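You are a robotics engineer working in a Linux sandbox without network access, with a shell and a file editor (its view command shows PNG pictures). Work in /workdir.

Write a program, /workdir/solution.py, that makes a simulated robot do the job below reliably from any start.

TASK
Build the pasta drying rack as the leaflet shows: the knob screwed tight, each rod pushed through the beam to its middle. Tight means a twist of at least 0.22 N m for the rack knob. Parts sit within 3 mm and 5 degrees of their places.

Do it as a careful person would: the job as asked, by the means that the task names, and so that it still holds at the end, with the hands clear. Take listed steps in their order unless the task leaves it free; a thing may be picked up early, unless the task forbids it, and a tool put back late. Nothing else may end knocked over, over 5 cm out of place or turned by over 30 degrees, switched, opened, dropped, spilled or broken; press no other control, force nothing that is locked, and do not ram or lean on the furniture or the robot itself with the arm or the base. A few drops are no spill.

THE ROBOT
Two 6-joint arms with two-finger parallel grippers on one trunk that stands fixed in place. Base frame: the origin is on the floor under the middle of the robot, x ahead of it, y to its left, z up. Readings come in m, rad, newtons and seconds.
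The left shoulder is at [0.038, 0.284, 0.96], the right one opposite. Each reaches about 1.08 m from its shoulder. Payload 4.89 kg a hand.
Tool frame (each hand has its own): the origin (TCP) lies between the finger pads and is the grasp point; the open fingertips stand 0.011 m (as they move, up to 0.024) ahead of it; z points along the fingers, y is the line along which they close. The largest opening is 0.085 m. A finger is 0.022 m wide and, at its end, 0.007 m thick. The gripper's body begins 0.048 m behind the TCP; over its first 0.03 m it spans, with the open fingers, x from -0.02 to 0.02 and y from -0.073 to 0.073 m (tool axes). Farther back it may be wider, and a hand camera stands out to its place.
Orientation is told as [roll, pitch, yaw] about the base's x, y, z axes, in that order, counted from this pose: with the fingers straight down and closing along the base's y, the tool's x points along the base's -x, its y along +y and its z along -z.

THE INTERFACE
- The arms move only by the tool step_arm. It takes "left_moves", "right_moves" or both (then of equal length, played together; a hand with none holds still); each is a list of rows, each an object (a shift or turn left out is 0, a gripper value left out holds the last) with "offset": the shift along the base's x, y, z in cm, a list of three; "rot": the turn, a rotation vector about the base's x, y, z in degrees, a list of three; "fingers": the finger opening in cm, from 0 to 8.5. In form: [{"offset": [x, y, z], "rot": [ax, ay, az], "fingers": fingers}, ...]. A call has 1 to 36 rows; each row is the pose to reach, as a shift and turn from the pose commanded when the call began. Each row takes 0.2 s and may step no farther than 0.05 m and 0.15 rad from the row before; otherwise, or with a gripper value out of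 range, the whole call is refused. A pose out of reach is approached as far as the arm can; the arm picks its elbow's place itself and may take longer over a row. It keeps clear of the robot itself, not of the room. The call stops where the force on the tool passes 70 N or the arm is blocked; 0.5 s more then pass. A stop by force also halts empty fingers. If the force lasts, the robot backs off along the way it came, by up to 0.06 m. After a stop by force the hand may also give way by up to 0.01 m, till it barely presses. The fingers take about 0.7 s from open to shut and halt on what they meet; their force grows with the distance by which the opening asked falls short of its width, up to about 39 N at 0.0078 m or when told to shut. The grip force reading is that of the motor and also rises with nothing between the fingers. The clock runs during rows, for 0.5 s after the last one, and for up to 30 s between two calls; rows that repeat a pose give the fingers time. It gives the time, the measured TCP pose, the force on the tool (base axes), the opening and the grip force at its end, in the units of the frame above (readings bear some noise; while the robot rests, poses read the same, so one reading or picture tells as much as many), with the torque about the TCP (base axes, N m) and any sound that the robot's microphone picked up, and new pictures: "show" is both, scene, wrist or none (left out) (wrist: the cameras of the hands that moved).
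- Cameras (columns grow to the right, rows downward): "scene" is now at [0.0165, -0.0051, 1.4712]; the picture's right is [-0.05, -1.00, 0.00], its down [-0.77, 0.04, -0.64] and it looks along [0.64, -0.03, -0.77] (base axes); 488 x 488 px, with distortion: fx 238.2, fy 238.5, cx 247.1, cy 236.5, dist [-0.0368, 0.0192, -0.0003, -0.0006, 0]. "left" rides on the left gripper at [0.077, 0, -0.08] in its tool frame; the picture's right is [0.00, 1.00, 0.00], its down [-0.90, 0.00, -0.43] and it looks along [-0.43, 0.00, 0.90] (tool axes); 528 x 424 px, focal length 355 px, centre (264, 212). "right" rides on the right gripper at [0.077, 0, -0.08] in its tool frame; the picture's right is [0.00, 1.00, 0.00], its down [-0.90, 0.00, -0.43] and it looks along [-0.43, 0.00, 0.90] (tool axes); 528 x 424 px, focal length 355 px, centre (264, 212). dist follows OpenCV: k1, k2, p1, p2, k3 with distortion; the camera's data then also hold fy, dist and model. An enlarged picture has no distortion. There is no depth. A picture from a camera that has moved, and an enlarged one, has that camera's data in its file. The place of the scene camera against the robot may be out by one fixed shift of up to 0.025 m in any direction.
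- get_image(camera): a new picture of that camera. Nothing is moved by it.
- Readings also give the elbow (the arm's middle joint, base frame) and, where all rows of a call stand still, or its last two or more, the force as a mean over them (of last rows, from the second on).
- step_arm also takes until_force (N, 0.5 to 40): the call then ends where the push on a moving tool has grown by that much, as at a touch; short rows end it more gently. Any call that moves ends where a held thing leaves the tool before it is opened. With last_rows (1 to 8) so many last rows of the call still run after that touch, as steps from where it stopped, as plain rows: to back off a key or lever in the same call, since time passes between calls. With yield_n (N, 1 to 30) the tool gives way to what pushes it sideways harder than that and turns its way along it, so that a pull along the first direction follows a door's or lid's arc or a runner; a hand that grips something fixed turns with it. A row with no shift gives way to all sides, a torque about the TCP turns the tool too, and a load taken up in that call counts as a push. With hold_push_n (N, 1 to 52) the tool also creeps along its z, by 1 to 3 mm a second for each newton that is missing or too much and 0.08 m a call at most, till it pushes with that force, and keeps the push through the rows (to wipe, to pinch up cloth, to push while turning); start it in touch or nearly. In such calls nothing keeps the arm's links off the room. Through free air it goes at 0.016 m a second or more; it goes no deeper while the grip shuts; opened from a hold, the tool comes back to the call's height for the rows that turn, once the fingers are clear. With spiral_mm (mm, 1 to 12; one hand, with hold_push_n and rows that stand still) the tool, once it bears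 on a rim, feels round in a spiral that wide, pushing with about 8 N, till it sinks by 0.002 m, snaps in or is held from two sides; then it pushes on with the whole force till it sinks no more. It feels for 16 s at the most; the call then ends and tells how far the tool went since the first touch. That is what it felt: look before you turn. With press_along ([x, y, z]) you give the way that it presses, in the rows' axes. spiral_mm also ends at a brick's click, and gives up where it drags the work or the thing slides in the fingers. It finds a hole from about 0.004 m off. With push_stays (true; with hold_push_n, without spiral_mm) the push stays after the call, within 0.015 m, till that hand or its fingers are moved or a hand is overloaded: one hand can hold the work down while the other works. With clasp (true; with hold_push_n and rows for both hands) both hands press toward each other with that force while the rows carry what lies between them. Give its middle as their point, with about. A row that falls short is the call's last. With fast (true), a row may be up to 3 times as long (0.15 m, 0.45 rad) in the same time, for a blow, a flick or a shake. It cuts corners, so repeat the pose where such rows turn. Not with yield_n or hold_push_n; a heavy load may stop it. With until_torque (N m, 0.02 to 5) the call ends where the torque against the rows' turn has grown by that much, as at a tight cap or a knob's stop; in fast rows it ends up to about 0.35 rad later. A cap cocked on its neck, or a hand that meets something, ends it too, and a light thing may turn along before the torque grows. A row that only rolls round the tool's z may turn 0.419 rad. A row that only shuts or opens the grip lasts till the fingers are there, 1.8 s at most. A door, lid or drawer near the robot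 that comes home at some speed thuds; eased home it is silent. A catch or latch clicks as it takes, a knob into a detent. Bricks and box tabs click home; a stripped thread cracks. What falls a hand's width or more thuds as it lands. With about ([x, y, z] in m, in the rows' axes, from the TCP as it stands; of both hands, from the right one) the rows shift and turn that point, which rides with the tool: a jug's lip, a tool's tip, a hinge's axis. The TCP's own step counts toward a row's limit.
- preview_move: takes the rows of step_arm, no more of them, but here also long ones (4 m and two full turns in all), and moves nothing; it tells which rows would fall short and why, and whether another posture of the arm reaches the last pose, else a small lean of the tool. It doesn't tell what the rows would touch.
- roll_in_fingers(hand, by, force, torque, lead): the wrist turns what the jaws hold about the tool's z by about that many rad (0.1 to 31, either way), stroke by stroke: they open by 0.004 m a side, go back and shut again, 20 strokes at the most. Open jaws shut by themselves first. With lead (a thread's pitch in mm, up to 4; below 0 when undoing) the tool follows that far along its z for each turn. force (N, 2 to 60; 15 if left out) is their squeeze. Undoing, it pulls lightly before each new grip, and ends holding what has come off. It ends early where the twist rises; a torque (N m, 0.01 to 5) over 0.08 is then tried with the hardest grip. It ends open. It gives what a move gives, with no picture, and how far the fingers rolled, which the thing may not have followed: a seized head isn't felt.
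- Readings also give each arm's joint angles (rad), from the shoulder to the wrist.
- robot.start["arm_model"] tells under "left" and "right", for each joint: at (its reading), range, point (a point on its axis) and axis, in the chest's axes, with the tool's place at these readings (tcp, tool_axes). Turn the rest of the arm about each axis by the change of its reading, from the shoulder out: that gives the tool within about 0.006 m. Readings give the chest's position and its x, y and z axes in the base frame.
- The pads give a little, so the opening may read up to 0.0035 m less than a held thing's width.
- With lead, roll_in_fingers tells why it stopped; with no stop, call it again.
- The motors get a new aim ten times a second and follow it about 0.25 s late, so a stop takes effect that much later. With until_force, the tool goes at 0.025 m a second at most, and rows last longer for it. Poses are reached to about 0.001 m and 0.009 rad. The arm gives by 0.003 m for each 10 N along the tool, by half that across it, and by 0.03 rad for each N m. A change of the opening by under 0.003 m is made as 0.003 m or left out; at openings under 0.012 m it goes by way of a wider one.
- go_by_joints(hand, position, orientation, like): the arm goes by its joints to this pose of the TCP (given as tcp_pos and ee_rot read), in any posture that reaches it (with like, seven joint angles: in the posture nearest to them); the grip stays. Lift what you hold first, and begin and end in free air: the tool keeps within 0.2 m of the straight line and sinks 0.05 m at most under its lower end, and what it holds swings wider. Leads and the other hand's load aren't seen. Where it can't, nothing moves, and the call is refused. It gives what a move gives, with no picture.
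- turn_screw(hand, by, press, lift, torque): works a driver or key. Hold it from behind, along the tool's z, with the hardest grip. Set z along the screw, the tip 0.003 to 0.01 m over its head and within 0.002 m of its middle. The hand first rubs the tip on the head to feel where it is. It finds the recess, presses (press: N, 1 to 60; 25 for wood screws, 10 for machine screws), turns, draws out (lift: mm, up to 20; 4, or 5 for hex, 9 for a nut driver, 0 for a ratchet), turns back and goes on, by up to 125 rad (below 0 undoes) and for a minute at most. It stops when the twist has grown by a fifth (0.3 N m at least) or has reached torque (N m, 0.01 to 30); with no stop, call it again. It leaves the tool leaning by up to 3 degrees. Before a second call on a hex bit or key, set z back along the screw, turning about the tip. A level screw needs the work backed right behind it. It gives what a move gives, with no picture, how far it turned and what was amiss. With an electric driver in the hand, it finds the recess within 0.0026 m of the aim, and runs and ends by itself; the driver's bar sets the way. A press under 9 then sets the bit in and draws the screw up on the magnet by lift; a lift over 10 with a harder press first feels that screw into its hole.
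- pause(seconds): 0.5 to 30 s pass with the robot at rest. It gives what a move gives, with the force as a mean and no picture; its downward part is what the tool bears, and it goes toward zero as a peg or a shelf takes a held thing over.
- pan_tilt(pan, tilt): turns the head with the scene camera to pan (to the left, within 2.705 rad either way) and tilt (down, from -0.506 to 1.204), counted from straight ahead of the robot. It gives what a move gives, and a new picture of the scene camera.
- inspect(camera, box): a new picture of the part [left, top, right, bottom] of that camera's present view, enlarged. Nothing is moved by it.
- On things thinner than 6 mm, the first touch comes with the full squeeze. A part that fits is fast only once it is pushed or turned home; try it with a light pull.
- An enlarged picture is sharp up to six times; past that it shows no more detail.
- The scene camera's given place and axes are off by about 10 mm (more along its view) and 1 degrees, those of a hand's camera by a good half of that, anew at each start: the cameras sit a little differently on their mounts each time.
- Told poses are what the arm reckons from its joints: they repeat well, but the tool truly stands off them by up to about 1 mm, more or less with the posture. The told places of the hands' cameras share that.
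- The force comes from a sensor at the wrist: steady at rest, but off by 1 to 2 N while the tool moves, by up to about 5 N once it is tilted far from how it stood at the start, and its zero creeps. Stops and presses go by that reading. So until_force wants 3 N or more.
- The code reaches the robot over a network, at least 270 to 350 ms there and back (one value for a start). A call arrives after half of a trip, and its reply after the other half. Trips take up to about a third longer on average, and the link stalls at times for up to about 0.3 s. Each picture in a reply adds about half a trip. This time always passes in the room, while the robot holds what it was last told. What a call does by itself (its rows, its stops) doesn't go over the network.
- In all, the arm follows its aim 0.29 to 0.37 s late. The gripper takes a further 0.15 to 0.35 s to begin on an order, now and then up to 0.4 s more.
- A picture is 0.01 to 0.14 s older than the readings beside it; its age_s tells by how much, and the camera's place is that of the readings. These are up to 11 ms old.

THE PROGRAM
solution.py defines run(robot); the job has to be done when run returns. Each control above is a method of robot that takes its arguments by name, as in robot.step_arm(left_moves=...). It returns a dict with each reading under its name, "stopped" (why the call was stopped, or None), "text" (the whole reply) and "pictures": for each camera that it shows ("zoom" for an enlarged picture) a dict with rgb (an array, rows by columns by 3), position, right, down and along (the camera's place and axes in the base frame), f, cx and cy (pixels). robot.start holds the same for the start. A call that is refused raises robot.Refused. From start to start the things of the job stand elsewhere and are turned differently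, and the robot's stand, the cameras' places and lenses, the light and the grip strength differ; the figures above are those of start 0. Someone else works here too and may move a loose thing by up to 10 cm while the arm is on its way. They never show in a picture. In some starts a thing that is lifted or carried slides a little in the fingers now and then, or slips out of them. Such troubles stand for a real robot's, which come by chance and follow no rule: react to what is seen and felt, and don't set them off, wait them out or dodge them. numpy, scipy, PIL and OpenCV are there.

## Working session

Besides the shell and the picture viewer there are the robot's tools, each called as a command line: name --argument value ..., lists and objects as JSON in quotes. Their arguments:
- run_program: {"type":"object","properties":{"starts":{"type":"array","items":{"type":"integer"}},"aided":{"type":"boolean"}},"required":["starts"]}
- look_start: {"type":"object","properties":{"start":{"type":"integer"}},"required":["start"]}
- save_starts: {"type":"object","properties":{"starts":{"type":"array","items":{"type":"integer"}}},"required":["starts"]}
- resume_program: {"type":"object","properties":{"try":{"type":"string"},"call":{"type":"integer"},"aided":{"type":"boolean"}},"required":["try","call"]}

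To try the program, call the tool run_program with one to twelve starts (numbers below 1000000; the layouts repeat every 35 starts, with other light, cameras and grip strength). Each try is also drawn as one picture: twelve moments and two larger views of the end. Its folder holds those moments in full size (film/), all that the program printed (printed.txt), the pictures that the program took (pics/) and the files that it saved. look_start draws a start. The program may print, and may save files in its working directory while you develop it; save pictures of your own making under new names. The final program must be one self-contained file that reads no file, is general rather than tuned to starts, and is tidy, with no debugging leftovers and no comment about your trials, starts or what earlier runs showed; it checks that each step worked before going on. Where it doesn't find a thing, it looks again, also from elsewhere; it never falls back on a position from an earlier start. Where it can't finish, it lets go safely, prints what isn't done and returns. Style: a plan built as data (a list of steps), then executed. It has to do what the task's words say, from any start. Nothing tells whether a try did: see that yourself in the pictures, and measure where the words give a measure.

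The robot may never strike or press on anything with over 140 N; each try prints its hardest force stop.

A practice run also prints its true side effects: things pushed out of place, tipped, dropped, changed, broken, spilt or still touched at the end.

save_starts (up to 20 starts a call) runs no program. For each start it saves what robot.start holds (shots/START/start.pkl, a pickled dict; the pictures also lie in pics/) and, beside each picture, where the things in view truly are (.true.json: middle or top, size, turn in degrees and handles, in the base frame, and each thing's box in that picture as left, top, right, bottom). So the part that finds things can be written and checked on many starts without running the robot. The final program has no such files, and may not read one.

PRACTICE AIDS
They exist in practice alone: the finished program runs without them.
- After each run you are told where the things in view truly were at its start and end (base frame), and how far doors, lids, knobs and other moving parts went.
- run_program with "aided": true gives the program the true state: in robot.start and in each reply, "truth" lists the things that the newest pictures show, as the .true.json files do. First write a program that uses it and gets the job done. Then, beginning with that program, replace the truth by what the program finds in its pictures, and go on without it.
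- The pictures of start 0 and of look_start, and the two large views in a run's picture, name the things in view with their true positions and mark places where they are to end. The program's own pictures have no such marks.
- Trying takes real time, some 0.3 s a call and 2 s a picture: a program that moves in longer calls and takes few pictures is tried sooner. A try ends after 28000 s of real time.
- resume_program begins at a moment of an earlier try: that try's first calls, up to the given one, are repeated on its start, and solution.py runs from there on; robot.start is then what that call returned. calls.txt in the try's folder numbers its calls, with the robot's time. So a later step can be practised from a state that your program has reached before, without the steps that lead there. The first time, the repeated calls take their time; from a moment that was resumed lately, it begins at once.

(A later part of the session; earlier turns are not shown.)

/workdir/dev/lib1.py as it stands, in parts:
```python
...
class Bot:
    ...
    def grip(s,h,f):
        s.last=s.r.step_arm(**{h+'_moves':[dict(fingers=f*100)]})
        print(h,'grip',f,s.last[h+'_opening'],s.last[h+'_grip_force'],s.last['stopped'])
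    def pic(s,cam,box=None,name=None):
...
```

View /workdir/pics/m.png

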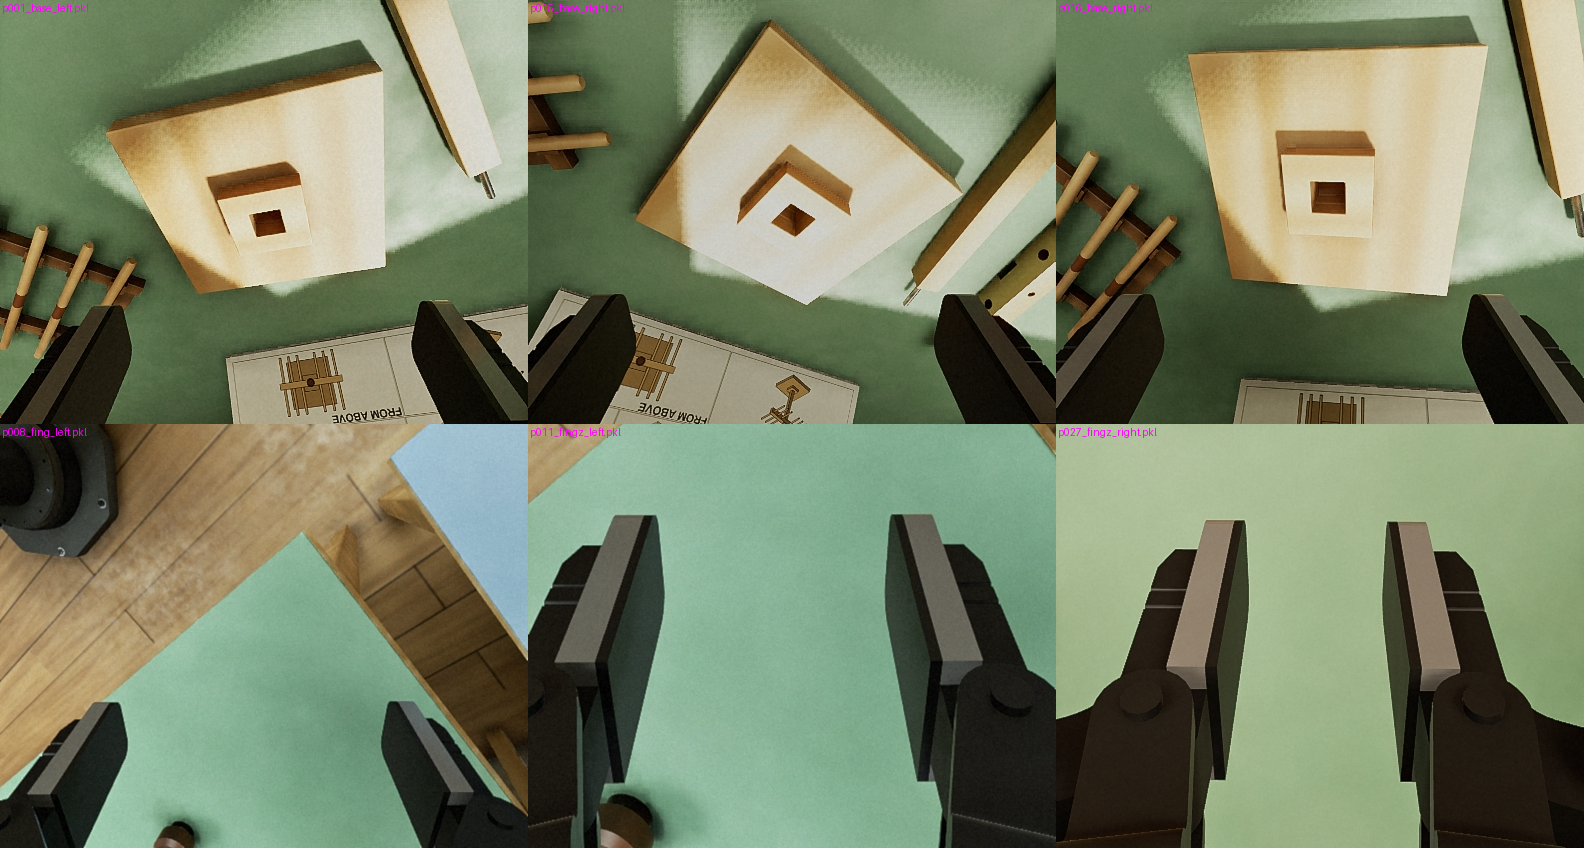

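```bash
cd /workdir/dev; cat > a_geom.py <<'EOF'
"""Builds the pasta drying rack: base, post, beam, spacer ring, knob and six rods."""
from collections import namedtuple

import cv2
import numpy as np
from scipy.spatial.transform import Rotation

# ---------------------------------------------------------------- poses

X, Y, Z = np.eye(3)
inv = np.linalg.inv
norm = np.linalg.norm


def pose(at=(0, 0, 0), axes=np.eye(3)):
    out = np.eye(4)
    out[:3, :3], out[:3, 3] = axes, at
    return out


def shift(x=0.0, y=0.0, z=0.0):
    return pose((x, y, z))


def turn(axis, degrees):
    return pose(axes=cv2.Rodrigues(np.radians(degrees) * np.asarray(axis, float))[0])


def twist(six):
    """The pose with this shift (m) and rotation vector (rad)."""
    return pose(six[:3], cv2.Rodrigues(np.asarray(six[3:], float))[0])


def rotvec(axes):
    return Rotation.from_matrix(axes[:3, :3]).as_rotvec()


def apply(frame, points):
    return np.asarray(points, float) @ frame[:3, :3].T + frame[:3, 3]


def gap(a, b):
    """Distance (m) and angle (degrees) between two poses."""
    return norm(a[:3, 3] - b[:3, 3]), np.degrees(norm(rotvec(a[:3, :3] @ b[:3, :3].T)))


def between(a, b, share):
    axes = cv2.Rodrigues(share * rotvec(b[:3, :3] @ a[:3, :3].T))[0] @ a[:3, :3]
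    return pose(a[:3, 3] + share * (b[:3, 3] - a[:3, 3]), axes)


def heading(vector):
    return np.degrees(np.arctan2(vector[1], vector[0]))


def wrap(degrees, period=360):
    return (degrees + period / 2) % period - period / 2


DOWN = pose(axes=np.diag([-1.0, 1.0, -1.0]))


def hand_pose(at, yaw=0.0, pitch=0.0, roll=0.0):
    """Fingers down at a point; a pitch below zero points them ahead, along the yaw."""
    return pose(at) @ turn(Z, yaw) @ turn(Y, pitch) @ turn(X, roll) @ DOWN
EOF
cat > devlib.py <<'EOF'
import pickle,glob,json
from a_geom import *
np.set_printoptions(precision=4,suppress=True,linewidth=170)
def load(f): return pickle.load(open(f,'rb'))
def told_cam(P): 
    A=np.array([P['right'],P['down'],P['along']]).T
    return pose(P['position'],Rotation.from_matrix(A).as_matrix())
def told_tool(last,h): return pose(last[h+'_tcp_pos'],Rotation.from_euler('xyz',last[h+'_ee_rot']).as_matrix())@DOWN
EOF
python3 - <<'EOF'
from devlib import *
for run in sorted(glob.glob('../runs/007_*')):
  for h in('left','right'):
    L=[]
    for f in sorted(glob.glob(run+f'/p*_{h}.pkl')):
        d=load(f); M=inv(told_tool(d['last'],h))@told_cam(d['pic'])
        L.append(np.r_[M[:3,3]*1000,np.degrees(rotvec(M@inv(turn(Y,-25.45)@turn(Z,90))))])
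    L=np.array(L); print(run,h,L.mean(0),L.std(0))
EOF
```

```text
../runs/007_start0 left [ 77.5295   0.7025 -79.8662   0.0587  -0.02     0.0598] [0.2556 0.4048 0.2808 0.0265 0.0328 0.0363]
../runs/007_start0 right [ 76.8245  -0.2171 -79.5369  -0.0002  -0.0087   0.0316] [0.2748 0.208  0.1113 0.051  0.0287 0.0321]
../runs/007_start11 left [ 77.2057   1.11   -79.9106   0.0407  -0.066   -0.0167] [0.5019 0.3023 0.2475 0.0246 0.0296 0.032 ]
../runs/007_start11 right [ 76.922   -0.3387 -79.3544   0.0232  -0.0406  -0.0118] [0.1457 0.1708 0.1444 0.027  0.026  0.022 ]
../runs/007_start18 left [ 76.2729  -1.1954 -79.0929  -0.0292  -0.0179   0.0743] [0.3571 0.4029 0.3887 0.0358 0.0479 0.031 ]
../runs/007_start18 right [ 77.2738   0.5166 -79.3337  -0.0469  -0.0047   0.0721] [0.3124 0.3383 0.1999 0.022  0.0635 0.0197]
../runs/007_start9 left [ 75.6889   0.2255 -79.5003  -0.0942  -0.0297  -0.0597] [0.3602 0.4476 0.3174 0.0298 0.0649 0.0604]
../runs/007_start9 right [ 77.203   -0.054  -79.3554  -0.1037  -0.0848  -0.0328] [0.2541 0.1329 0.1994 0.0592 0.0414 0.0442]
```

```bash
cd /workdir/dev; python3 - <<'EOF'
from devlib import *
N=shift(0.077,0,-0.0795)@turn(Y,-25.45)@turn(Z,90)
for run in ['../runs/007_start11','../runs/007_start9']:
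  for h in('left','right'):
    print(run,h)
    for f in sorted(glob.glob(run+f'/p*_{h}.pkl'))[:9]:
        d=load(f); T=told_tool(d['last'],h); C=told_cam(d['pic']); T2=C@inv(N)
        print('  ',(T2[:3,3]-T[:3,3])*1000,np.degrees(rotvec(T2@inv(T))).round(2),T[:3,3])
EOF
```

```text
../runs/007_start11 left
   [0.7012 0.9511 0.2457] [-0.11 -0.07  0.06] [0.7027 0.0475 0.9355]
   [0.9366 1.0709 0.3087] [-0.1  -0.04 -0.03] [0.8186 0.0402 0.9418]
   [0.8375 0.8919 0.2767] [-0.06 -0.01 -0.05] [ 0.774  -0.0331  0.9408]
   [0.4346 1.2687 0.2964] [-0.12  0.   -0.05] [0.6559 0.118  0.8783]
   [0.27   0.6023 0.3784] [-0.05 -0.02 -0.02] [ 0.6234 -0.0281  0.9561]
   [0.4395 1.2651 0.3452] [-0.07  0.04  0.01] [0.767  0.2191 0.9561]
   [0.5401 1.0417 0.3589] [-0.12 -0.02  0.05] [0.6184 0.1399 1.0242]
   [1.036  1.0121 0.2139] [-0.06  0.    0.03] [0.6633 0.5534 0.8763]
   [0.9407 1.0117 0.2165] [-0.07 -0.    0.04] [0.6634 0.5534 0.8763]
../runs/007_start11 right
   [-0.0393 -0.4378 -0.0738] [-0.05 -0.01  0.05] [ 0.7021 -0.0523  0.9357]
   [ 0.2751 -0.3614 -0.1247] [-0.11 -0.02 -0.01] [0.7679 0.0462 0.9424]
   [ 0.256  -0.3739 -0.4884] [ 0.04 -0.01  0.01] [ 0.808  -0.0253  0.942 ]
   [ 0.0028 -0.4726 -0.1375] [-0.02 -0.07  0.01] [ 0.6178 -0.0523  0.8793]
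   [ 0.177  -0.6886 -0.3662] [-0.05 -0.    0.02] [ 0.728  -0.1531  0.9572]
   [ 0.0082 -0.3706 -0.1477] [-0.04  0.03  0.03] [0.5863 0.0946 0.9572]
   [-0.1372 -0.264   0.2023] [-0.04 -0.04 -0.03] [ 0.5803 -0.0734  1.0248]
   [-0.0394 -0.391  -0.0362] [-0.05 -0.03  0.02] [ 0.6257 -0.4825  0.8774]
   [-0.0367 -0.3879 -0.0372] [-0.04 -0.03  0.02] [ 0.6257 -0.4825  0.8774]
../runs/007_start9 left
   [ 0.9791 -0.248   0.1826] [ 0.04 -0.06 -0.04] [0.694  0.0074 0.936 ]
   [ 1.1674 -1.034  -0.098 ] [ 0.08 -0.08  0.05] [ 0.8035 -0.0046  0.941 ]
   [ 1.1145 -0.8254  0.1673] [ 0.13 -0.13  0.08] [ 0.7596 -0.0694  0.9409]
   [ 0.9524 -0.8643 -0.1041] [ 0.1  -0.12  0.04] [0.6488 0.0876 0.8784]
   [ 1.2047 -1.0402  0.2608] [ 0.05 -0.11  0.05] [ 0.6089 -0.0564  0.956 ]
   [ 1.2883 -0.6732  0.0436] [ 0.1  -0.06  0.08] [0.7644 0.1824 0.9561]
   [ 0.8754 -0.815  -0.1814] [ 0.08 -0.13  0.06] [0.613  0.1108 1.0236]
   [ 1.5593 -0.8469  0.142 ] [ 0.03 -0.1   0.11] [0.6636 0.5608 0.8766]
   [ 1.5597 -0.8429  0.0392] [ 0.03 -0.1   0.11] [0.6636 0.5608 0.8767]
../runs/007_start9 right
   [-0.0914  0.1964  0.309 ] [ 0.13 -0.18  0.1 ] [ 0.6895 -0.0926  0.9358]
   [-0.1433  0.1001 -0.0658] [ 0.05 -0.09  0.07] [0.7685 0.0157 0.9422]
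   [-0.0993  0.49    0.2247] [ 0.08 -0.11  0.04] [ 0.8123 -0.0736  0.9421]
   [-0.6339  0.03    0.0757] [ 0.09 -0.09 -0.02] [ 0.6214 -0.0926  0.8792]
   [-0.2421  0.1523  0.0883] [ 0.14 -0.11  0.08] [ 0.7275 -0.1981  0.9572]
   [-0.5332  0.3003 -0.1589] [ 0.15 -0.13  0.09] [0.5958 0.0553 0.9572]
   [-0.4476  0.0765  0.0399] [ 0.14 -0.14  0.03] [ 0.5833 -0.1119  1.0249]
   [ 0.0182  0.1111 -0.2122] [ 0.08 -0.11  0.01] [ 0.6428 -0.483   0.8776]
   [ 0.016   0.1072 -0.3113] [ 0.08 -0.11  0.01] [ 0.6428 -0.483   0.8777]
```

```bash
cd /workdir/dev; cat > b_vision.py <<'EOF'


# ---------------------------------------------------------------- pictures

class View:
    """A picture and the pose of the camera that took it."""

    def __init__(self, picture, camera, tool=None, screens=()):
        self.rgb = picture["rgb"].astype(np.float32)
        self.smooth = cv2.GaussianBlur(self.rgb, (0, 0), 0.7)
        self.f = picture["f"]
        self.centre = np.array([picture["cx"], picture["cy"]]) - 0.5
        self.size = np.array(self.rgb.shape[1::-1])
        self.camera, self.tool, self.screens = camera, tool, list(screens)

    def pixels(self, points, frame=np.eye(4)):
        local = apply(inv(self.camera) @ frame, points)
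        return self.centre + self.f * local[..., :2] / np.maximum(local[..., 2:], 1e-3)

    def holds(self, pixels, margin=3):
        return np.all((pixels > margin) & (pixels < self.size - 1 - margin), axis=-1)

    def colours(self, pixels):
        flat = np.asarray(pixels, np.float32).reshape(len(pixels), -1, 2)
        out = cv2.remap(self.smooth, flat, None, cv2.INTER_LINEAR, borderMode=cv2.BORDER_REPLICATE)
        return out.reshape(np.shape(pixels)[:-1] + (3,))

    def sees(self, points):
        """Which of these points lie in the picture and behind no screen."""
        return self.holds(self.pixels(points)) & ~hidden(points, self.camera[:3, 3], self.screens)


Block = namedtuple("Block", "frame half")


def block(low, high):
    low, high = np.minimum(low, high), np.maximum(low, high)
    return Block(pose((low + high) / 2), (high - low) / 2)


def placed(frame, blocks, grow=0.0):
    return [Block(frame @ b.frame, b.half + grow) for b in blocks]


def hidden(points, eye, blocks):
    """For each point: does the line of sight pass through one of the blocks?"""
    out = np.zeros(len(points), bool)
    for frame, half in blocks:
        back = inv(frame)
        start = apply(back, eye)
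        way = apply(back, points) - start
        way[np.abs(way) < 1e-9] = 1e-9
        a, b = (-half - start) / way, (half - start) / way
        enter, leave = np.minimum(a, b).max(1), np.maximum(a, b).min(1)
        out |= (enter < leave) & (enter < 1) & (leave > 0)
    return out


# ---------------------------------------------------------------- outlines and their fit

def line(a, b, spacing=0.002, inset=0.0012):
    """Points and tangents along a straight edge, without its very ends."""
    a, b = np.array(a, float), np.array(b, float)
    length = norm(b - a)
    way = (b - a) / length
    inset = min(inset, length / 4)
    steps = np.linspace(inset, length - inset, max(2, int(length / spacing)))
    return np.hstack([a + steps[:, None] * way, np.tile(way, (len(steps), 1))])


def circle(centre, radius, u=X, v=Y, count=28):
    angles = (np.arange(count) + 0.5) * 2 * np.pi / count
    cos, sin = np.cos(angles)[:, None], np.sin(angles)[:, None]
    return np.hstack([np.asarray(centre) + radius * (cos * u + sin * v), cos * v - sin * u])


def square(half, z, spacing=0.002):
    corners = [(half, half, z), (-half, half, z), (-half, -half, z), (half, -half, z)]
    return np.vstack([line(corners[k - 1], corners[k], spacing) for k in range(4)])


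def box_edges(low, high, eye, spacing=0.004):
    """The edges of a box that border on a face which the eye sees at not too flat an angle."""
    ends = np.array([low, high], float)
    reach = norm(eye - ends.mean(0))
    facing = np.array([ends[0] - eye, eye - ends[1]]) / reach
    out = []
    for along in range(3):
        i, j = (along + 1) % 3, (along + 2) % 3
        for m in range(2):
            for n in range(2):
                if max(facing[m, i], facing[n, j]) > 0.1:
                    a = ends[0].copy()
                    a[i], a[j] = ends[m, i], ends[n, j]
                    b = a.copy()
                    b[along] = ends[1, along]
                    out.append(line(a, b, spacing))
    return np.vstack(out)


def flanks(a, b, radius, eye, spacing=0.002):
    """The two lines that bound a cylinder as the eye sees it."""
    a, b = np.array(a, float), np.array(b, float)
    way = (b - a) / norm(b - a)
    toward = eye - a - (eye - a) @ way * way
    cos = min(1.0, radius / norm(toward))
    toward /= norm(toward)
    side = np.cross(way, toward) * np.sqrt(1 - cos ** 2)
    return np.vstack([line(a + radius * (cos * toward + s * side), b + radius * (cos * toward + s * side), spacing)
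                      for s in (1, -1)])


def facing_arc(ring, centre, eye, least=0.15):
    """The part of a circle on a cylinder that looks toward the eye."""
    out, sight = ring[:, :3] - centre, eye - ring[:, :3]
    return ring[np.sum(out * sight, 1) > least * norm(out, axis=1) * norm(sight, axis=1)]


Match = namedtuple("Match", "points normals targets weights")


def edge_strength(view, pixels, normals, offsets):
    """How sharply the colour changes across each edge sample, at these offsets from it."""
    along = normals[:, ::-1] * (1, -1)
    grid = (pixels[:, None, None] + offsets[None, :, None, None] * normals[:, None, None]
            + np.array([-1.5, 0, 1.5])[None, None, :, None] * along[:, None, None])
    profile = view.colours(grid).mean(2)
    change = norm(np.gradient(profile, offsets, axis=1), axis=2)
    return change / (30 + profile.mean((1, 2))[:, None]) * 100


def visible_outline(view, outline, frame):
    """Points of the outline that the view shows, their pixels and their normals in the picture."""
    edges = outline(apply(inv(frame), view.camera[:3, 3]))
    points = edges[:, :3]
    pixels = view.pixels(points, frame)
    along = view.pixels(points + 1e-4 * edges[:, 3:], frame) - pixels
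    keep = view.sees(apply(frame, points)) & (norm(along, axis=1) > 1e-9)
    along = along[keep] / norm(along[keep], axis=1)[:, None]
    return points[keep], pixels[keep], along[:, ::-1] * (1, -1)


def match(view, outline, frame, reach):
    """For each outline point the nearest clear edge in the picture, within reach (pixels)."""
    points, pixels, normals = visible_outline(view, outline, frame)
    if not len(points):
        return Match(points, normals, pixels, np.zeros(0))
    offsets = np.arange(-np.ceil(reach) - 1, np.ceil(reach) + 1.1, 0.5)
    strength = edge_strength(view, pixels, normals, offsets)
    inner = strength[:, 1:-1]
    peaks = (inner >= strength[:, :-2]) & (inner > strength[:, 2:]) & (inner > 2.0)
    merit = peaks * np.sqrt(np.minimum(inner, 25)) * np.exp(-0.5 * (offsets[1:-1] / reach) ** 2)
    best, rows = merit.argmax(1) + 1, np.arange(len(points))
    before, top, after = (strength[rows, best + k] for k in (-1, 0, 1))
    found = offsets[best] + 0.25 * (before - after) / np.minimum(before - 2 * top + after, -1e-6)
    weights = (merit.max(1) > 0) * np.minimum(top / 8, 1)
    return Match(points, normals, pixels + np.clip(found, -reach - 1, reach + 1)[:, None] * normals, weights)


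def misses(view, found, frame):
    return np.sum((view.pixels(found.points, frame) - found.targets) * found.normals, 1)


Fit = namedtuple("Fit", "pose support count")


def fit(outline, views, guess, freedom, reach=0.003, carriers=None, centre=None):
    """Moves a pose till its outline lies on the edges in the views.

    freedom is the expected spread of the pose about centre (or the guess) along and about its own axes, in m and
    degrees. With carriers, the pose counts from a frame that stood at these poses for the views.
    """
    spread = np.array(freedom, float) * [1, 1, 1, *[np.pi / 180] * 3]
    free = np.flatnonzero(spread)
    carriers = carriers or [np.eye(4)] * len(views)
    centre = guess if centre is None else centre
    scales = [v.f / np.median(norm(apply(c @ guess, outline(apply(inv(c @ guess), v.camera[:3, 3]))[:, :3])
                                   - v.camera[:3, 3], axis=1)) for v, c in zip(views, carriers)]
    now = guess
    for share in (1, 0.7, 0.45, 0.3, 0.18, 0.1, 0.05, 0.05):
        reaches = [np.clip(share * reach * s, 1.5, 45) for s in scales]
        found = [match(v, outline, c @ now, r) for v, c, r in zip(views, carriers, reaches)]
        weights = np.concatenate([m.weights for m in found])
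        limits = np.concatenate([np.full(len(m.points), r) for m, r in zip(found, reaches)])
        if np.count_nonzero(weights) < 8:
            return Fit(now, 0.0, len(weights))

        def residual(at):
            return np.concatenate([misses(v, m, c @ at) for v, m, c in zip(views, found, carriers)])

        for _ in range(3):
            miss = residual(now)
            slope = np.stack([(residual(now @ twist(1e-5 * np.eye(6)[k])) - miss) / 1e-5 for k in free], 1)
            trust = weights / (1 + (miss / (0.35 * limits)) ** 2) / (0.7 * limits) ** 2
            away = inv(centre) @ now
            away = np.r_[away[:3, 3], rotvec(away)][free]
            step = np.zeros(6)
            step[free] = -np.linalg.solve(slope.T @ (slope * trust[:, None]) + np.diag(spread[free] ** -2),
                                          slope.T @ (trust * miss) + away / spread[free] ** 2)
            now = now @ twist(step)
    return Fit(now, float(np.mean((weights > 0.25) & (np.abs(residual(now)) < 0.8 * limits))), len(weights))
EOF
cat >> devlib.py <<'EOF'
exec(open('/workdir/dev/b_vision.py').read())
NOM=shift(0.077,0,-0.0795)@turn(Y,-25.45)@turn(Z,90)
def draw(view,outline,frame,scale=2,img=None,col=(255,0,255)):
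    if img is None: img=cv2.resize(view.rgb.clip(0,255).astype(np.uint8),None,fx=scale,fy=scale,interpolation=cv2.INTER_CUBIC)
    pts,px,n=visible_outline(view,outline,frame)
    for p in px: cv2.circle(img,tuple(np.round(((p+0.5)*scale-0.5)*8).astype(int)),6,col,-1,cv2.LINE_AA,3)
    return img
def show(ims,cols=2,name='/workdir/pics/m.png'):
    h=max(i.shape[0] for i in ims); w=max(i.shape[1] for i in ims)
    M=np.zeros((h*((len(ims)+cols-1)//cols),w*cols,3),np.uint8)
    for k,i in enumerate(ims): M[(k//cols)*h:(k//cols)*h+i.shape[0],(k%cols)*w:(k%cols)*w+i.shape[1]]=i
    cv2.imwrite(name,M[...,::-1])
def fingers(op):
    return [block((-0.016,s*(op/2-0.005),-0.04),(0.016,s*(op/2+0.03),0.028)) for s in(1,-1)]
EOF
cat > t_cal.py <<'EOF'
from devlib import *
from scipy.optimize import least_squares
def base_outline(eye):
    return np.vstack([square(0.095,0.018,0.004),square(0.0125,0.036,0.0015)])
res={}
for run in sorted(glob.glob('../runs/007_*')):
  st=int(run.split('start')[1]); tr=[t for t in json.load(open(f'../shots/{st}/pics/000_scene.true.json'))['things'] if 'base' in t['name']][0]
  B0=pose([*tr['centre'][:2],0.74])@turn(Z,tr['yaw'])
  for h in('left','right'):
    ds=[load(f) for f in sorted(glob.glob(run+f'/p*_base_{h}.pkl'))]
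    vs=[];ms=[];keep=[]
    for d in ds:
        C=told_cam(d['pic']); T=C@inv(NOM); v=View(d['pic'],C,T,placed(T,fingers(0.085)))
        best=max((fit(base_outline,[v],B0@shift(dx,dy),[.01,.01,.01,1,1,1],0.006) for dx in(-.005,0.005) for dy in (-.005,0.005)),key=lambda f:f.support)
        if best.support>0.85 and best.count>130:
            m=match(v,base_outline,best.pose,1.5); ok=(m.weights>0.5)&(abs(misses(v,m,best.pose))<0.7)
            vs.append(v); ms.append(Match(*[a[ok] for a in m])); keep.append(d)
    for mode in('cam','tool'):
        Ts=[v.tool if mode=='cam' else told_tool(d['last'],h) for v,d in zip(vs,keep)]
        def r(x):
            out=[]
            for v,m,T in zip(vs,ms,Ts):
                v.camera=T@twist(np.r_[x[:3],0,0,0])@NOM@twist(np.r_[0,0,0,x[3:6]])
                out.append(misses(v,m,B0@twist(x[6:12])))
            return np.concatenate(out+[x[9:11]*3000])
        s=least_squares(r,np.zeros(12),x_scale=1e-3)
        print(st,h,len(vs),mode,'rms %.3f'%np.sqrt(np.mean(s.fun**2)),'mount',(s.x[:3]*1000).round(2),np.degrees(s.x[3:6]).round(2),'base',(B0[:3,:3]@s.x[6:9]*1000).round(2),np.degrees(s.x[9:12]).round(2))
        res[st,h,mode]=twist(np.r_[s.x[:3],0,0,0])@NOM@twist(np.r_[0,0,0,s.x[3:6]])
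pickle.dump(res,open('mounts.pkl','wb'))
EOF
time python3 t_cal.py
```

```text
0 left 6 cam rms 0.258 mount [-2.59 -2.68 -4.36] [ 0.43 -0.27 -0.5 ] base [0.1  0.5  1.57] [-0.01  0.    0.49]
0 left 6 tool rms 0.382 mount [-2.48 -3.1  -4.74] [ 0.29 -0.19 -0.64] base [ 0.44 -0.5   2.26] [-0.02 -0.02  0.71]
0 right 6 cam rms 0.392 mount [ 2.85  0.13 -4.17] [-0.5   0.02 -0.65] base [ 0.7  -1.92  1.37] [-0.01  0.    0.61]
0 right 6 tool rms 0.411 mount [ 3.28 -0.45 -4.35] [-0.64  0.1  -0.64] base [ 0.77 -1.64  1.87] [ 0.   -0.    0.68]
11 left 7 cam rms 0.424 mount [-6.14 -2.16  9.81] [ 0.08 -0.38 -0.43] base [1.49 0.06 1.87] [-0.02 -0.   -0.14]
11 left 7 tool rms 0.398 mount [-5.92 -1.84  9.38] [-0.   -0.45 -0.42] base [ 0.7  -0.74  2.04] [-0.02 -0.01 -0.2 ]
11 right 7 cam rms 1.449 mount [ 3.09  6.84 -5.25] [ 0.52 -1.   -0.79] base [-1.87 -0.65 -2.94] [-0.04  0.04  0.3 ]
11 right 7 tool rms 1.532 mount [ 2.85  6.61 -5.5 ] [ 0.5  -0.94 -0.88] base [-1.83  0.04 -2.42] [-0.04  0.04  0.39]
18 left 6 cam rms 0.469 mount [-0.11 -0.23  7.69] [ 0.01 -0.66  1.54] base [-2.86 -0.5   1.72] [-0.01  0.01 -0.87]
18 left 6 tool rms 0.440 mount [-1.4  -0.12  6.45] [ 0.03 -0.46  1.41] base [-1.1  1.3  2.8] [-0.01  0.   -0.59]
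18 right 5 cam rms 0.329 mount [-9.84  3.24 12.29] [ 0.64 -0.39  0.09] base [0.12 1.79 0.87] [-0.02  0.   -0.02]
18 right 5 tool rms 0.334 mount [-9.45  3.13 12.54] [ 0.51 -0.41  0.26] base [-0.01  1.15  1.07] [-0.02  0.   -0.12]
9 left 6 cam rms 0.341 mount [-0.64  2.94 -2.9 ] [0.17 0.21 0.32] base [ 1.47 -0.52  0.84] [-0.02 -0.02  0.11]
9 left 6 tool rms 0.317 mount [-1.07  2.43 -3.6 ] [0.18 0.42 0.12] base [0.55 0.06 1.4 ] [-0.02 -0.01  0.33]
9 right 7 cam rms 0.956 mount [ 3.31  3.1  -1.31] [-0.3   0.03 -1.02] base [-1.88  0.77 -1.77] [-0.02  0.01  0.84]
9 right 7 tool rms 0.891 mount [ 3.35  1.43 -1.53] [-0.37  0.33 -1.16] base [-1.88  0.13 -1.69] [-0.01  0.02  1.03]
real	0m5.121s
user	0m6.475s
sys	0m0.092s
```

```bash
cd /workdir/dev; sed -i 's/square(0.095,0.018,0.004)/square(0.095,0.020,0.004)/' t_cal.py; python3 t_cal.py | grep cam; python3 - <<'EOF'
from devlib import *
from scipy.optimize import least_squares
# single-view shape fit on close zooms of start 0: free sizes
M=pickle.load(open('mounts.pkl','rb'))[0,'left','cam']
fs=sorted(glob.glob('../runs/005_start0/p*.pkl'))
vs=[]
for f in fs:
    d=load(f); T=told_cam(d['pic'])@inv(NOM); vs.append(View(d['pic'],T@M,T,placed(T,fingers(0.085))))
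def base_outline(eye): return np.vstack([square(0.095,0.02,0.004),square(0.032,0.036),square(0.0125,0.036,0.0015)])
B0=pose([0.76,-0.092,0.74])@turn(Z,-20.5)
ims=[]
for k in(0,4,6,8):
    F=fit(base_outline,vs[k:k+2],B0,[.01,.01,.01,1,1,1],0.004); print(F.pose[:3,3],heading(F.pose[:3,0]),F.support)
    for name,o in(('plate',lambda e:square(0.095,0.02,0.004)),('boss',lambda e:square(0.032,0.036)),('sock',lambda e:square(0.0125,0.036,0.001))):
        v=vs[k if name=='plate' else k+1]; m=match(v,o,F.pose,4); ok=m.weights>0.5
        P=m.points[ok]; outw=np.where(abs(P[:,:1])>abs(P[:,1:2]),np.sign(P[:,:1])*X,np.sign(P[:,1:2])*Y)
        g=np.sum((v.pixels(P+1e-3*outw,F.pose)-v.pixels(P,F.pose))*m.normals[ok],1)
        e=-misses(v,m,F.pose)[ok]/g
        print('  ',name,[round(float(np.median(e[(outw@u)>0.5])),2) if ((outw@u)>0.5).any() else None for u in(X,-X,Y,-Y)])
    ims.append(draw(vs[k+1],base_outline,F.pose,1.5))
show(ims)
EOF
```

```text
0 left 7 cam rms 0.183 mount [-2.37 -2.64 -4.11] [ 0.41 -0.28 -0.49] base [ 0.05  0.54 -0.41] [-0.01  0.02  0.48]
0 right 7 cam rms 0.288 mount [ 3.93  0.46 -3.38] [-0.68 -0.04 -0.56] base [ 0.56 -2.04 -0.45] [-0.02 -0.01  0.5 ]
11 left 7 cam rms 0.310 mount [-5.71 -2.24 10.17] [ 0.03 -0.38 -0.42] base [ 1.37  0.14 -0.1 ] [-0.02  0.   -0.14]
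11 right 7 cam rms 0.257 mount [ 2.48  3.41 -9.29] [ 0.33 -0.48 -0.33] base [ 0.07 -0.35 -0.69] [-0.02  0.   -0.07]
18 left 7 cam rms 0.424 mount [-0.48 -0.11  8.92] [-0.02 -0.36  1.06] base [-1.39  0.35 -0.92] [-0.03 -0.   -0.28]
18 right 7 cam rms 0.302 mount [-8.12  3.51 13.17] [ 0.39 -0.44  0.05] base [-0.36  1.66 -1.  ] [-0.01  0.01 -0.02]
9 left 7 cam rms 0.298 mount [-0.18  2.97 -2.65] [0.09 0.22 0.23] base [ 1.47 -0.44 -1.1 ] [-0.02 -0.02  0.19]
9 right 7 cam rms 0.270 mount [ 2.25  1.35 -4.03] [-0.26  0.3  -0.33] base [-0.88  1.24 -1.4 ] [-0.01 -0.02  0.21]
[ 0.76   -0.0914  0.7392] -20.492282841772123 0.9962962962962963
   plate [0.18, 0.03, 0.04, 0.08]
   boss [-0.06, -0.01, 0.0, 0.07]
   sock [-0.08, -0.11, -0.03, -0.16]
[ 0.7602 -0.0913  0.7396] -20.563038374830846 0.9670932358318098
   plate [-0.07, -0.07, 0.2, 0.43]
   boss [-0.0, 0.09, -0.01, -0.02]
   sock [0.01, -0.27, -0.05, -0.03]
[ 0.7603 -0.0915  0.7395] -20.53281062546435 0.9746621621621622
   plate [0.11, 0.05, 0.03, 0.05]
   boss [0.19, 0.14, -0.02, -0.01]
   sock [-0.11, -0.14, -0.01, -0.03]
[ 0.7604 -0.0916  0.7393] -20.610330359499898 0.994535519125683
   plate [0.13, 0.15, 0.03, 0.1]
   boss [-0.02, -0.01, 0.02, -0.06]
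   sock [-0.05, -0.12, -0.16, -0.12]
```

View /workdir/pics/m.png

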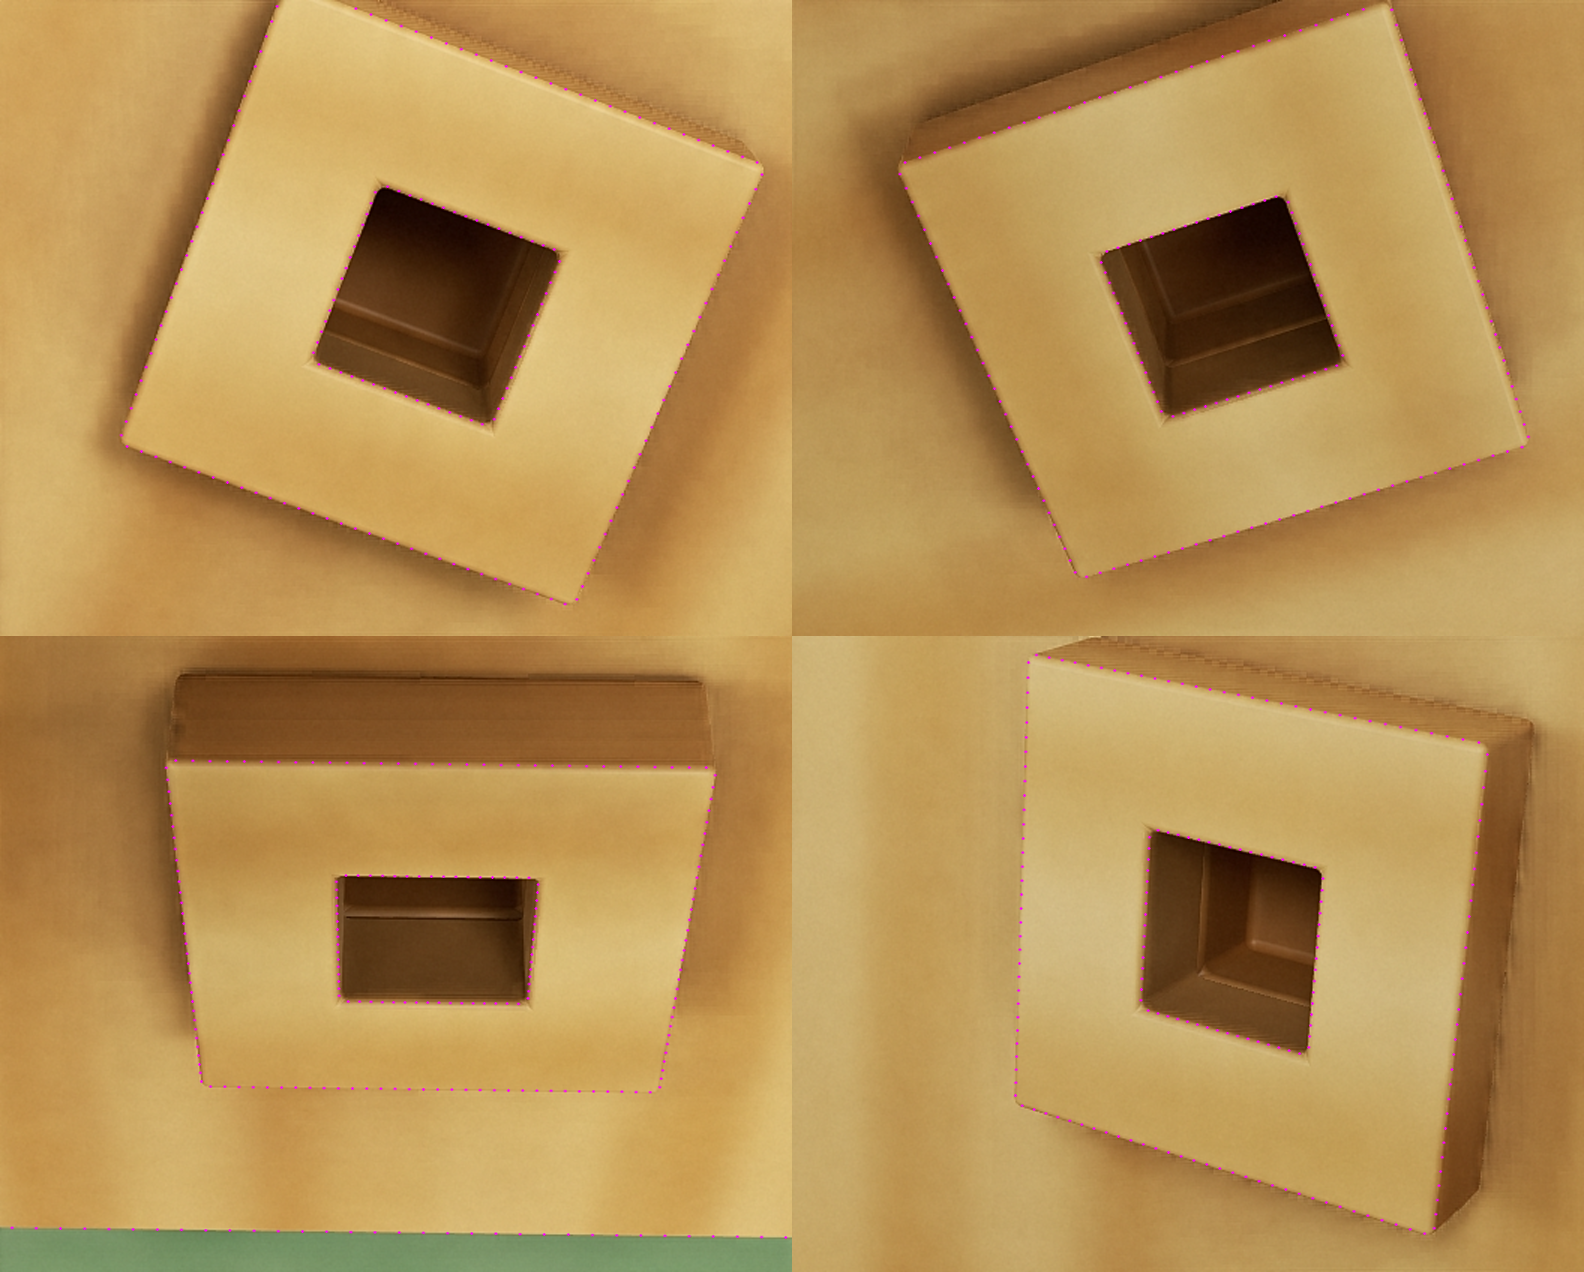

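```bash
cd /workdir/dev; python3 - <<'EOF'
from devlib import *
Ms=pickle.load(open('mounts.pkl','rb'))
ims=[]
for st,h in((0,'left'),(11,'right')):
  for f in sorted(glob.glob(f'../runs/007_start{st}/p*_fing*_{h}.pkl')):
    d=load(f); op=d['last'][h+'_opening']
    if 'fingz' not in f and op<0.05: continue
    v=View(d['pic'],Ms[st,h,'cam'])
    # rectify onto pad plane, 8 px per mm, x -15..15, z -22..30
    for s in(1,):
        xs=np.arange(-15,15,1/12)/1000; zs=np.arange(-30,30,1/12)/1000
        G=np.stack(np.broadcast_arrays(xs[None,:],s*op/2,zs[:,None]),-1)
        im=(255*(v.colours(v.pixels(G))/255).clip(0,1)**0.6).astype(np.uint8).copy()
        for x in(-11,0,11): cv2.line(im,((x+15)*12,0),((x+15)*12,720),(255,0,0),1)
        for z in range(-30,30,10): cv2.line(im,(0,(z+30)*12),(20,(z+30)*12),(255,0,0),1); cv2.putText(im,str(z),(22,(z+30)*12+4),0,0.4,(255,0,0))
        cv2.putText(im,'%d %s %.1f'%(st,h,op*1000),(150,15),0,0.5,(255,0,255))
        ims.append(im)
show(ims,4)
EOF
```

```text
(no output)
```

View /workdir/pics/m.png

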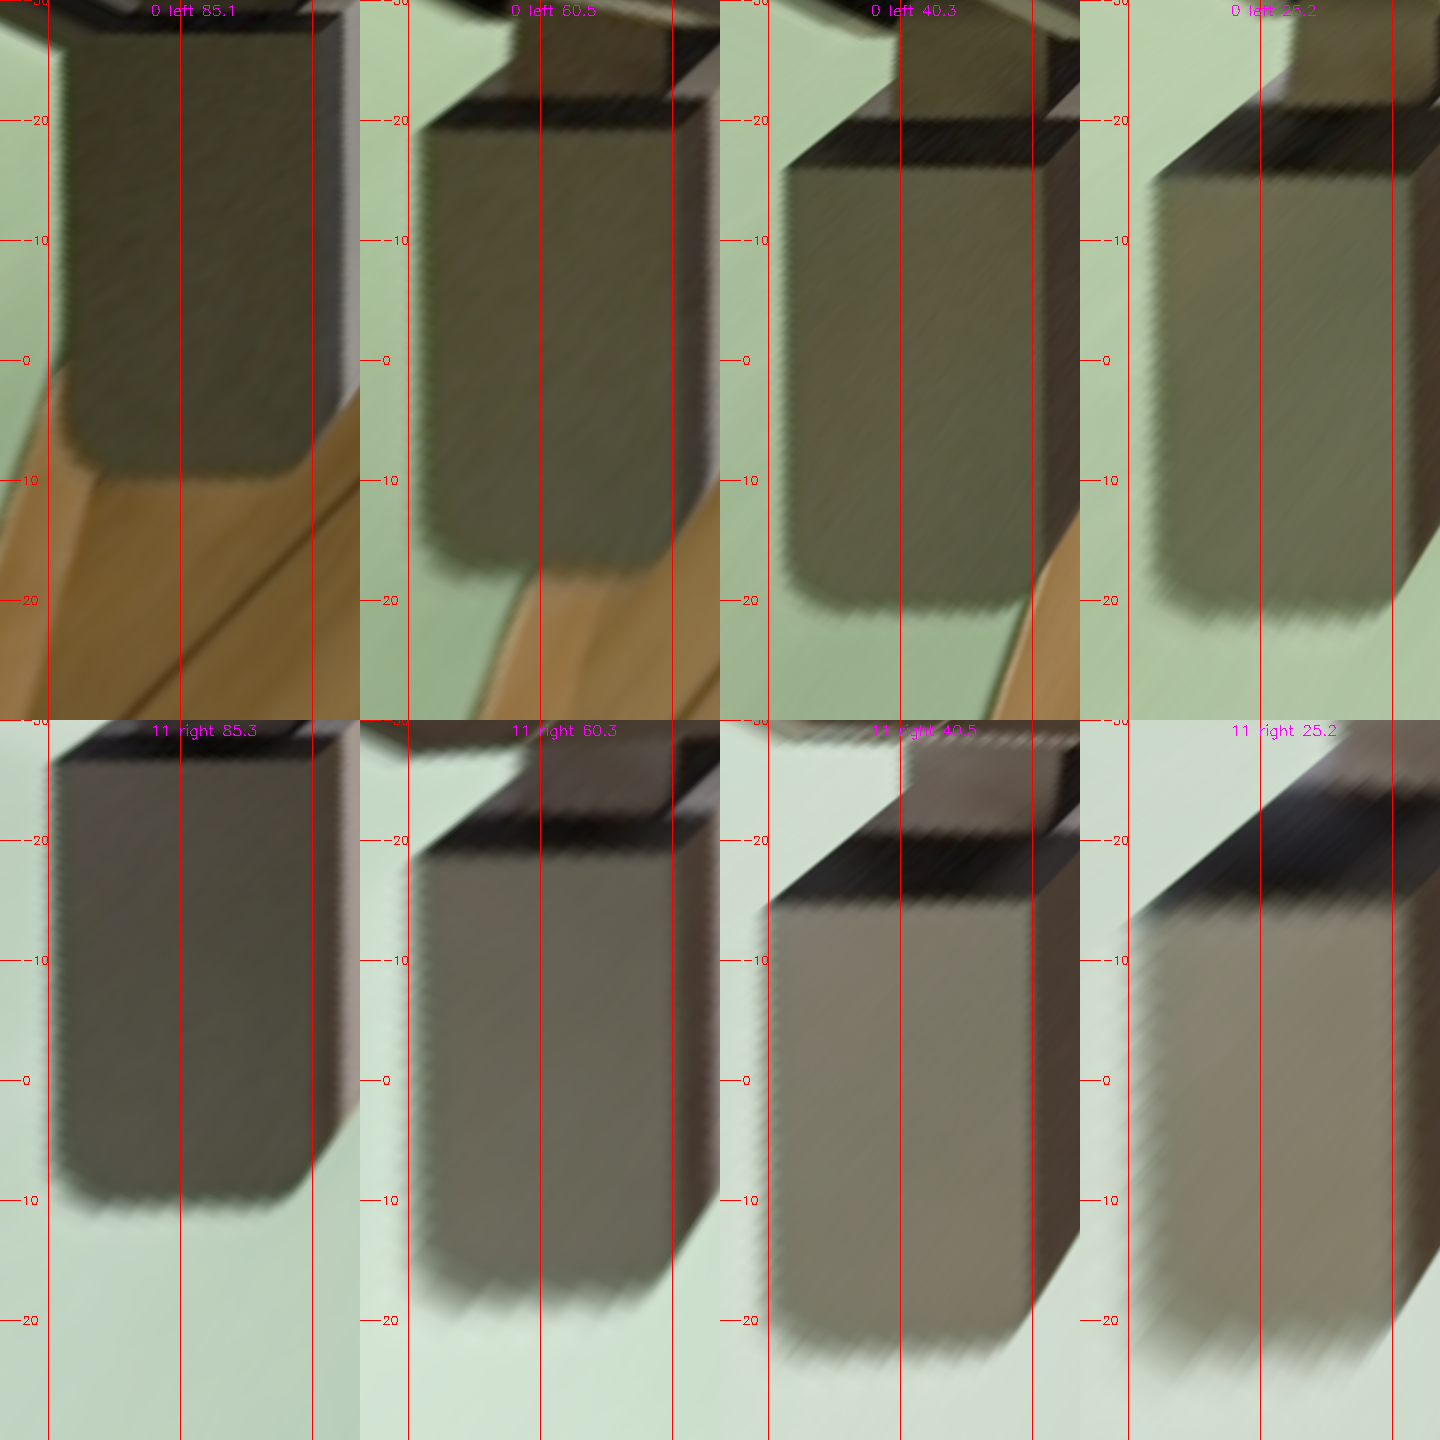

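```bash
cd /workdir/dev; cat > t_fing.py <<'EOF'
from devlib import *
from scipy.optimize import least_squares
Ms=pickle.load(open('mounts.pkl','rb'))
OPS=[85,60,40,25,12]
def pad(op,tip,dy,tilt,g,eye):
    half,length,thick,rad,sil=g
    out=[];lab=[]
    for s in(1,-1):
        F=shift(0,s*(op/2+dy),tip)@turn(X,s*tilt)
        e=apply(inv(F),eye); c=np.array([half-rad,0,-rad]); w=(e-c)*[1,0,1]; d=norm(w); w/=d
        n=w*rad/d+np.array([-w[2],0,w[0]])*np.sqrt(1-(rad/d)**2); k=c+rad*n
        L=[]
        def ln(a,b,N): 
            a=np.array(a);b=np.array(b); t=np.linspace(0,1,N)[:,None]; return np.hstack([a+t*(b-a),np.tile((b-a)/norm(b-a),(N,1))])
        L.append(ln((-half,0,-0.007),(-half,0,-0.035),20))
        L.append(ln((-0.005,0,0),(0.005,0,0),8))
        L.append(ln((-half,s*0.0006,-length),(-half,s*0.0018,-length),3))
        L.append(ln(k+[0,s*0.0012,0],k+[0,s*0.0062,0],8))
        L.append(ln((half,s*thick,-0.006),(half,s*thick,-0.035),20))
        L.append(ln((half,s*sil,-0.006),(half,s*sil,-0.035),20))
        L.append(ln((half,s*0.003,-length),(half,s*0.006,-length),5))
        for i,l in enumerate(L): out.append(np.hstack([apply(F,l[:,:3]),l[:,3:]@F[:3,:3].T])); lab+=[i]*len(l)
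    return np.vstack(out),np.array(lab)
if __name__=='__main__':
  data=[]
  keys=[(st,h) for st in(0,9,11,18) for h in('left','right')]
  for ki,(st,h) in enumerate(keys):
    for f in sorted(glob.glob(f'../runs/007_start{st}/p*_fing*_{h}.pkl')):
        d=load(f); op=d['last'][h+'_opening']; oi=int(np.argmin(abs(np.array(OPS)-op*1000)))
        if oi==4: continue
        data.append((ki,oi,op,View(d['pic'],Ms[st,h,'cam'])))
  x0=np.r_[[0.011,0.0375,0.0075,0.005,0.002],[0.0107,0.0185,0.0222,0.0235],np.zeros(4),np.zeros(4),np.zeros(48)]
  sig=np.r_[[1e-3]*5,[2e-3]*4,[1e-3]*4,[1]*4,np.tile([7e-4]*3+[2e-3]*3,8)]
  def mount(x,ki): u=x[17+6*ki:23+6*ki]; return twist(np.r_[u[:3],0,0,0])@Ms[(*keys[ki],'cam')]@twist(np.r_[0,0,0,u[3:]])
  def model(x,ki,oi,op,v):
    v.camera=mount(x,ki); return pad(op,x[5+oi],x[9+oi],x[13+oi],x[:5],v.camera[:3,3])
  x=x0.copy()
  for reach in(5,3,2,1.5):
    ms=[]
    for ki,oi,op,v in data:
        E,lab=model(x,ki,oi,op,v); keep=v.holds(v.pixels(E[:,:3])); ms.append((keep,match(v,lambda e:E,np.eye(4),reach*v.f/355),lab[keep]))
    def r(x):
        out=[]
        for (ki,oi,op,v),(keep,m,lab) in zip(data,ms):
            E,_=model(x,ki,oi,op,v); out.append(m.weights*np.sum((v.pixels(E[keep,:3])-m.targets)*m.normals,1))
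        return np.concatenate(out+[(x-x0)/sig*1.0])
    s=least_squares(r,x,x_scale=sig,loss='soft_l1',f_scale=0.3,max_nfev=8); x=s.x
    print(np.median(abs(s.fun)),x[:13]*1000,x[13:17])
  for ki,k in enumerate(keys): print(k,x[17+6*ki:20+6*ki]*1000,np.degrees(x[20+6*ki:23+6*ki]))
  lab=np.concatenate([m[2] for m in ms]); w=np.concatenate([m[1].weights for m in ms]); rr=s.fun[:len(lab)]
  for i in range(7): print(i,np.mean(w[lab==i]>0.5),np.median(abs(rr[(lab==i)&(w>0.5)])))
  show([draw(v,lambda e:model(x,ki,oi,op,v)[0],np.eye(4),1.5) for ki,oi,op,v in (data[18],data[21],data[25],data[29])])
  pickle.dump((x,{k:mount(x,i) for i,k in enumerate(keys)}),open('fing.pkl','wb'))
EOF
time python3 t_fing.py
```

```text
0.31657564331122146 [10.8868 37.5085  6.7187  4.6221  1.6201 11.1078 19.0778 22.6989 24.0764  0.2135  0.0468  0.0793  0.0992] [ 0.0685  0.0249  0.0064 -0.0261]
0.17407924810479244 [10.9757 37.5154  6.6514  4.7534  1.565  11.0893 19.1069 22.7408 24.1734  0.2123  0.0677  0.0862  0.1315] [0.0535 0.0334 0.0192 0.0136]
0.14921739049330995 [10.9878 37.6123  6.6663  4.7724  1.5698 11.3028 19.3437 22.9849 24.4225  0.2981  0.132   0.1253  0.1571] [0.0264 0.0092 0.0028 0.0079]
0.1428268392551054 [10.9901 37.6235  6.6657  4.7835  1.5689 11.3138 19.3647 23.0068 24.4433  0.302   0.136   0.1271  0.1594] [0.0249 0.0062 0.0034 0.0063]
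(0, 'left') [ 0.3284 -0.2937  0.1998] [-0.0086  0.0351  0.0726]
(0, 'right') [-0.0618  0.2071 -0.0322] [ 0.0142 -0.0172  0.0636]
(9, 'left') [-0.8815 -0.7272 -0.6303] [ 0.2325  0.2145 -0.1232]
(9, 'right') [ 0.0977 -1.324  -0.3744] [ 0.0148  0.2618 -0.2345]
(11, 'left') [ 0.5459 -0.8915 -0.4788] [-0.0107  0.2129 -0.0867]
(11, 'right') [ 0.4831 -0.1993 -0.2907] [ 0.0194  0.0699 -0.1206]
(18, 'left') [-0.5932 -0.7885  0.756 ] [ 0.1138  0.0375 -0.1087]
(18, 'right') [ 0.3923 -0.8011  0.5395] [-0.1159  0.1167  0.0124]
0 1.0 0.13515340606030385
1 1.0 0.14505453190368234
2 1.0 0.16320834821338676
3 1.0 0.13476184407423053
4 0.9994734070563455 0.1472255298934485
5 1.0 0.1508371221370322
6 0.9955555555555555 0.11456992228531121
real	0m28.325s
user	0m31.961s
sys	0m0.264s
```

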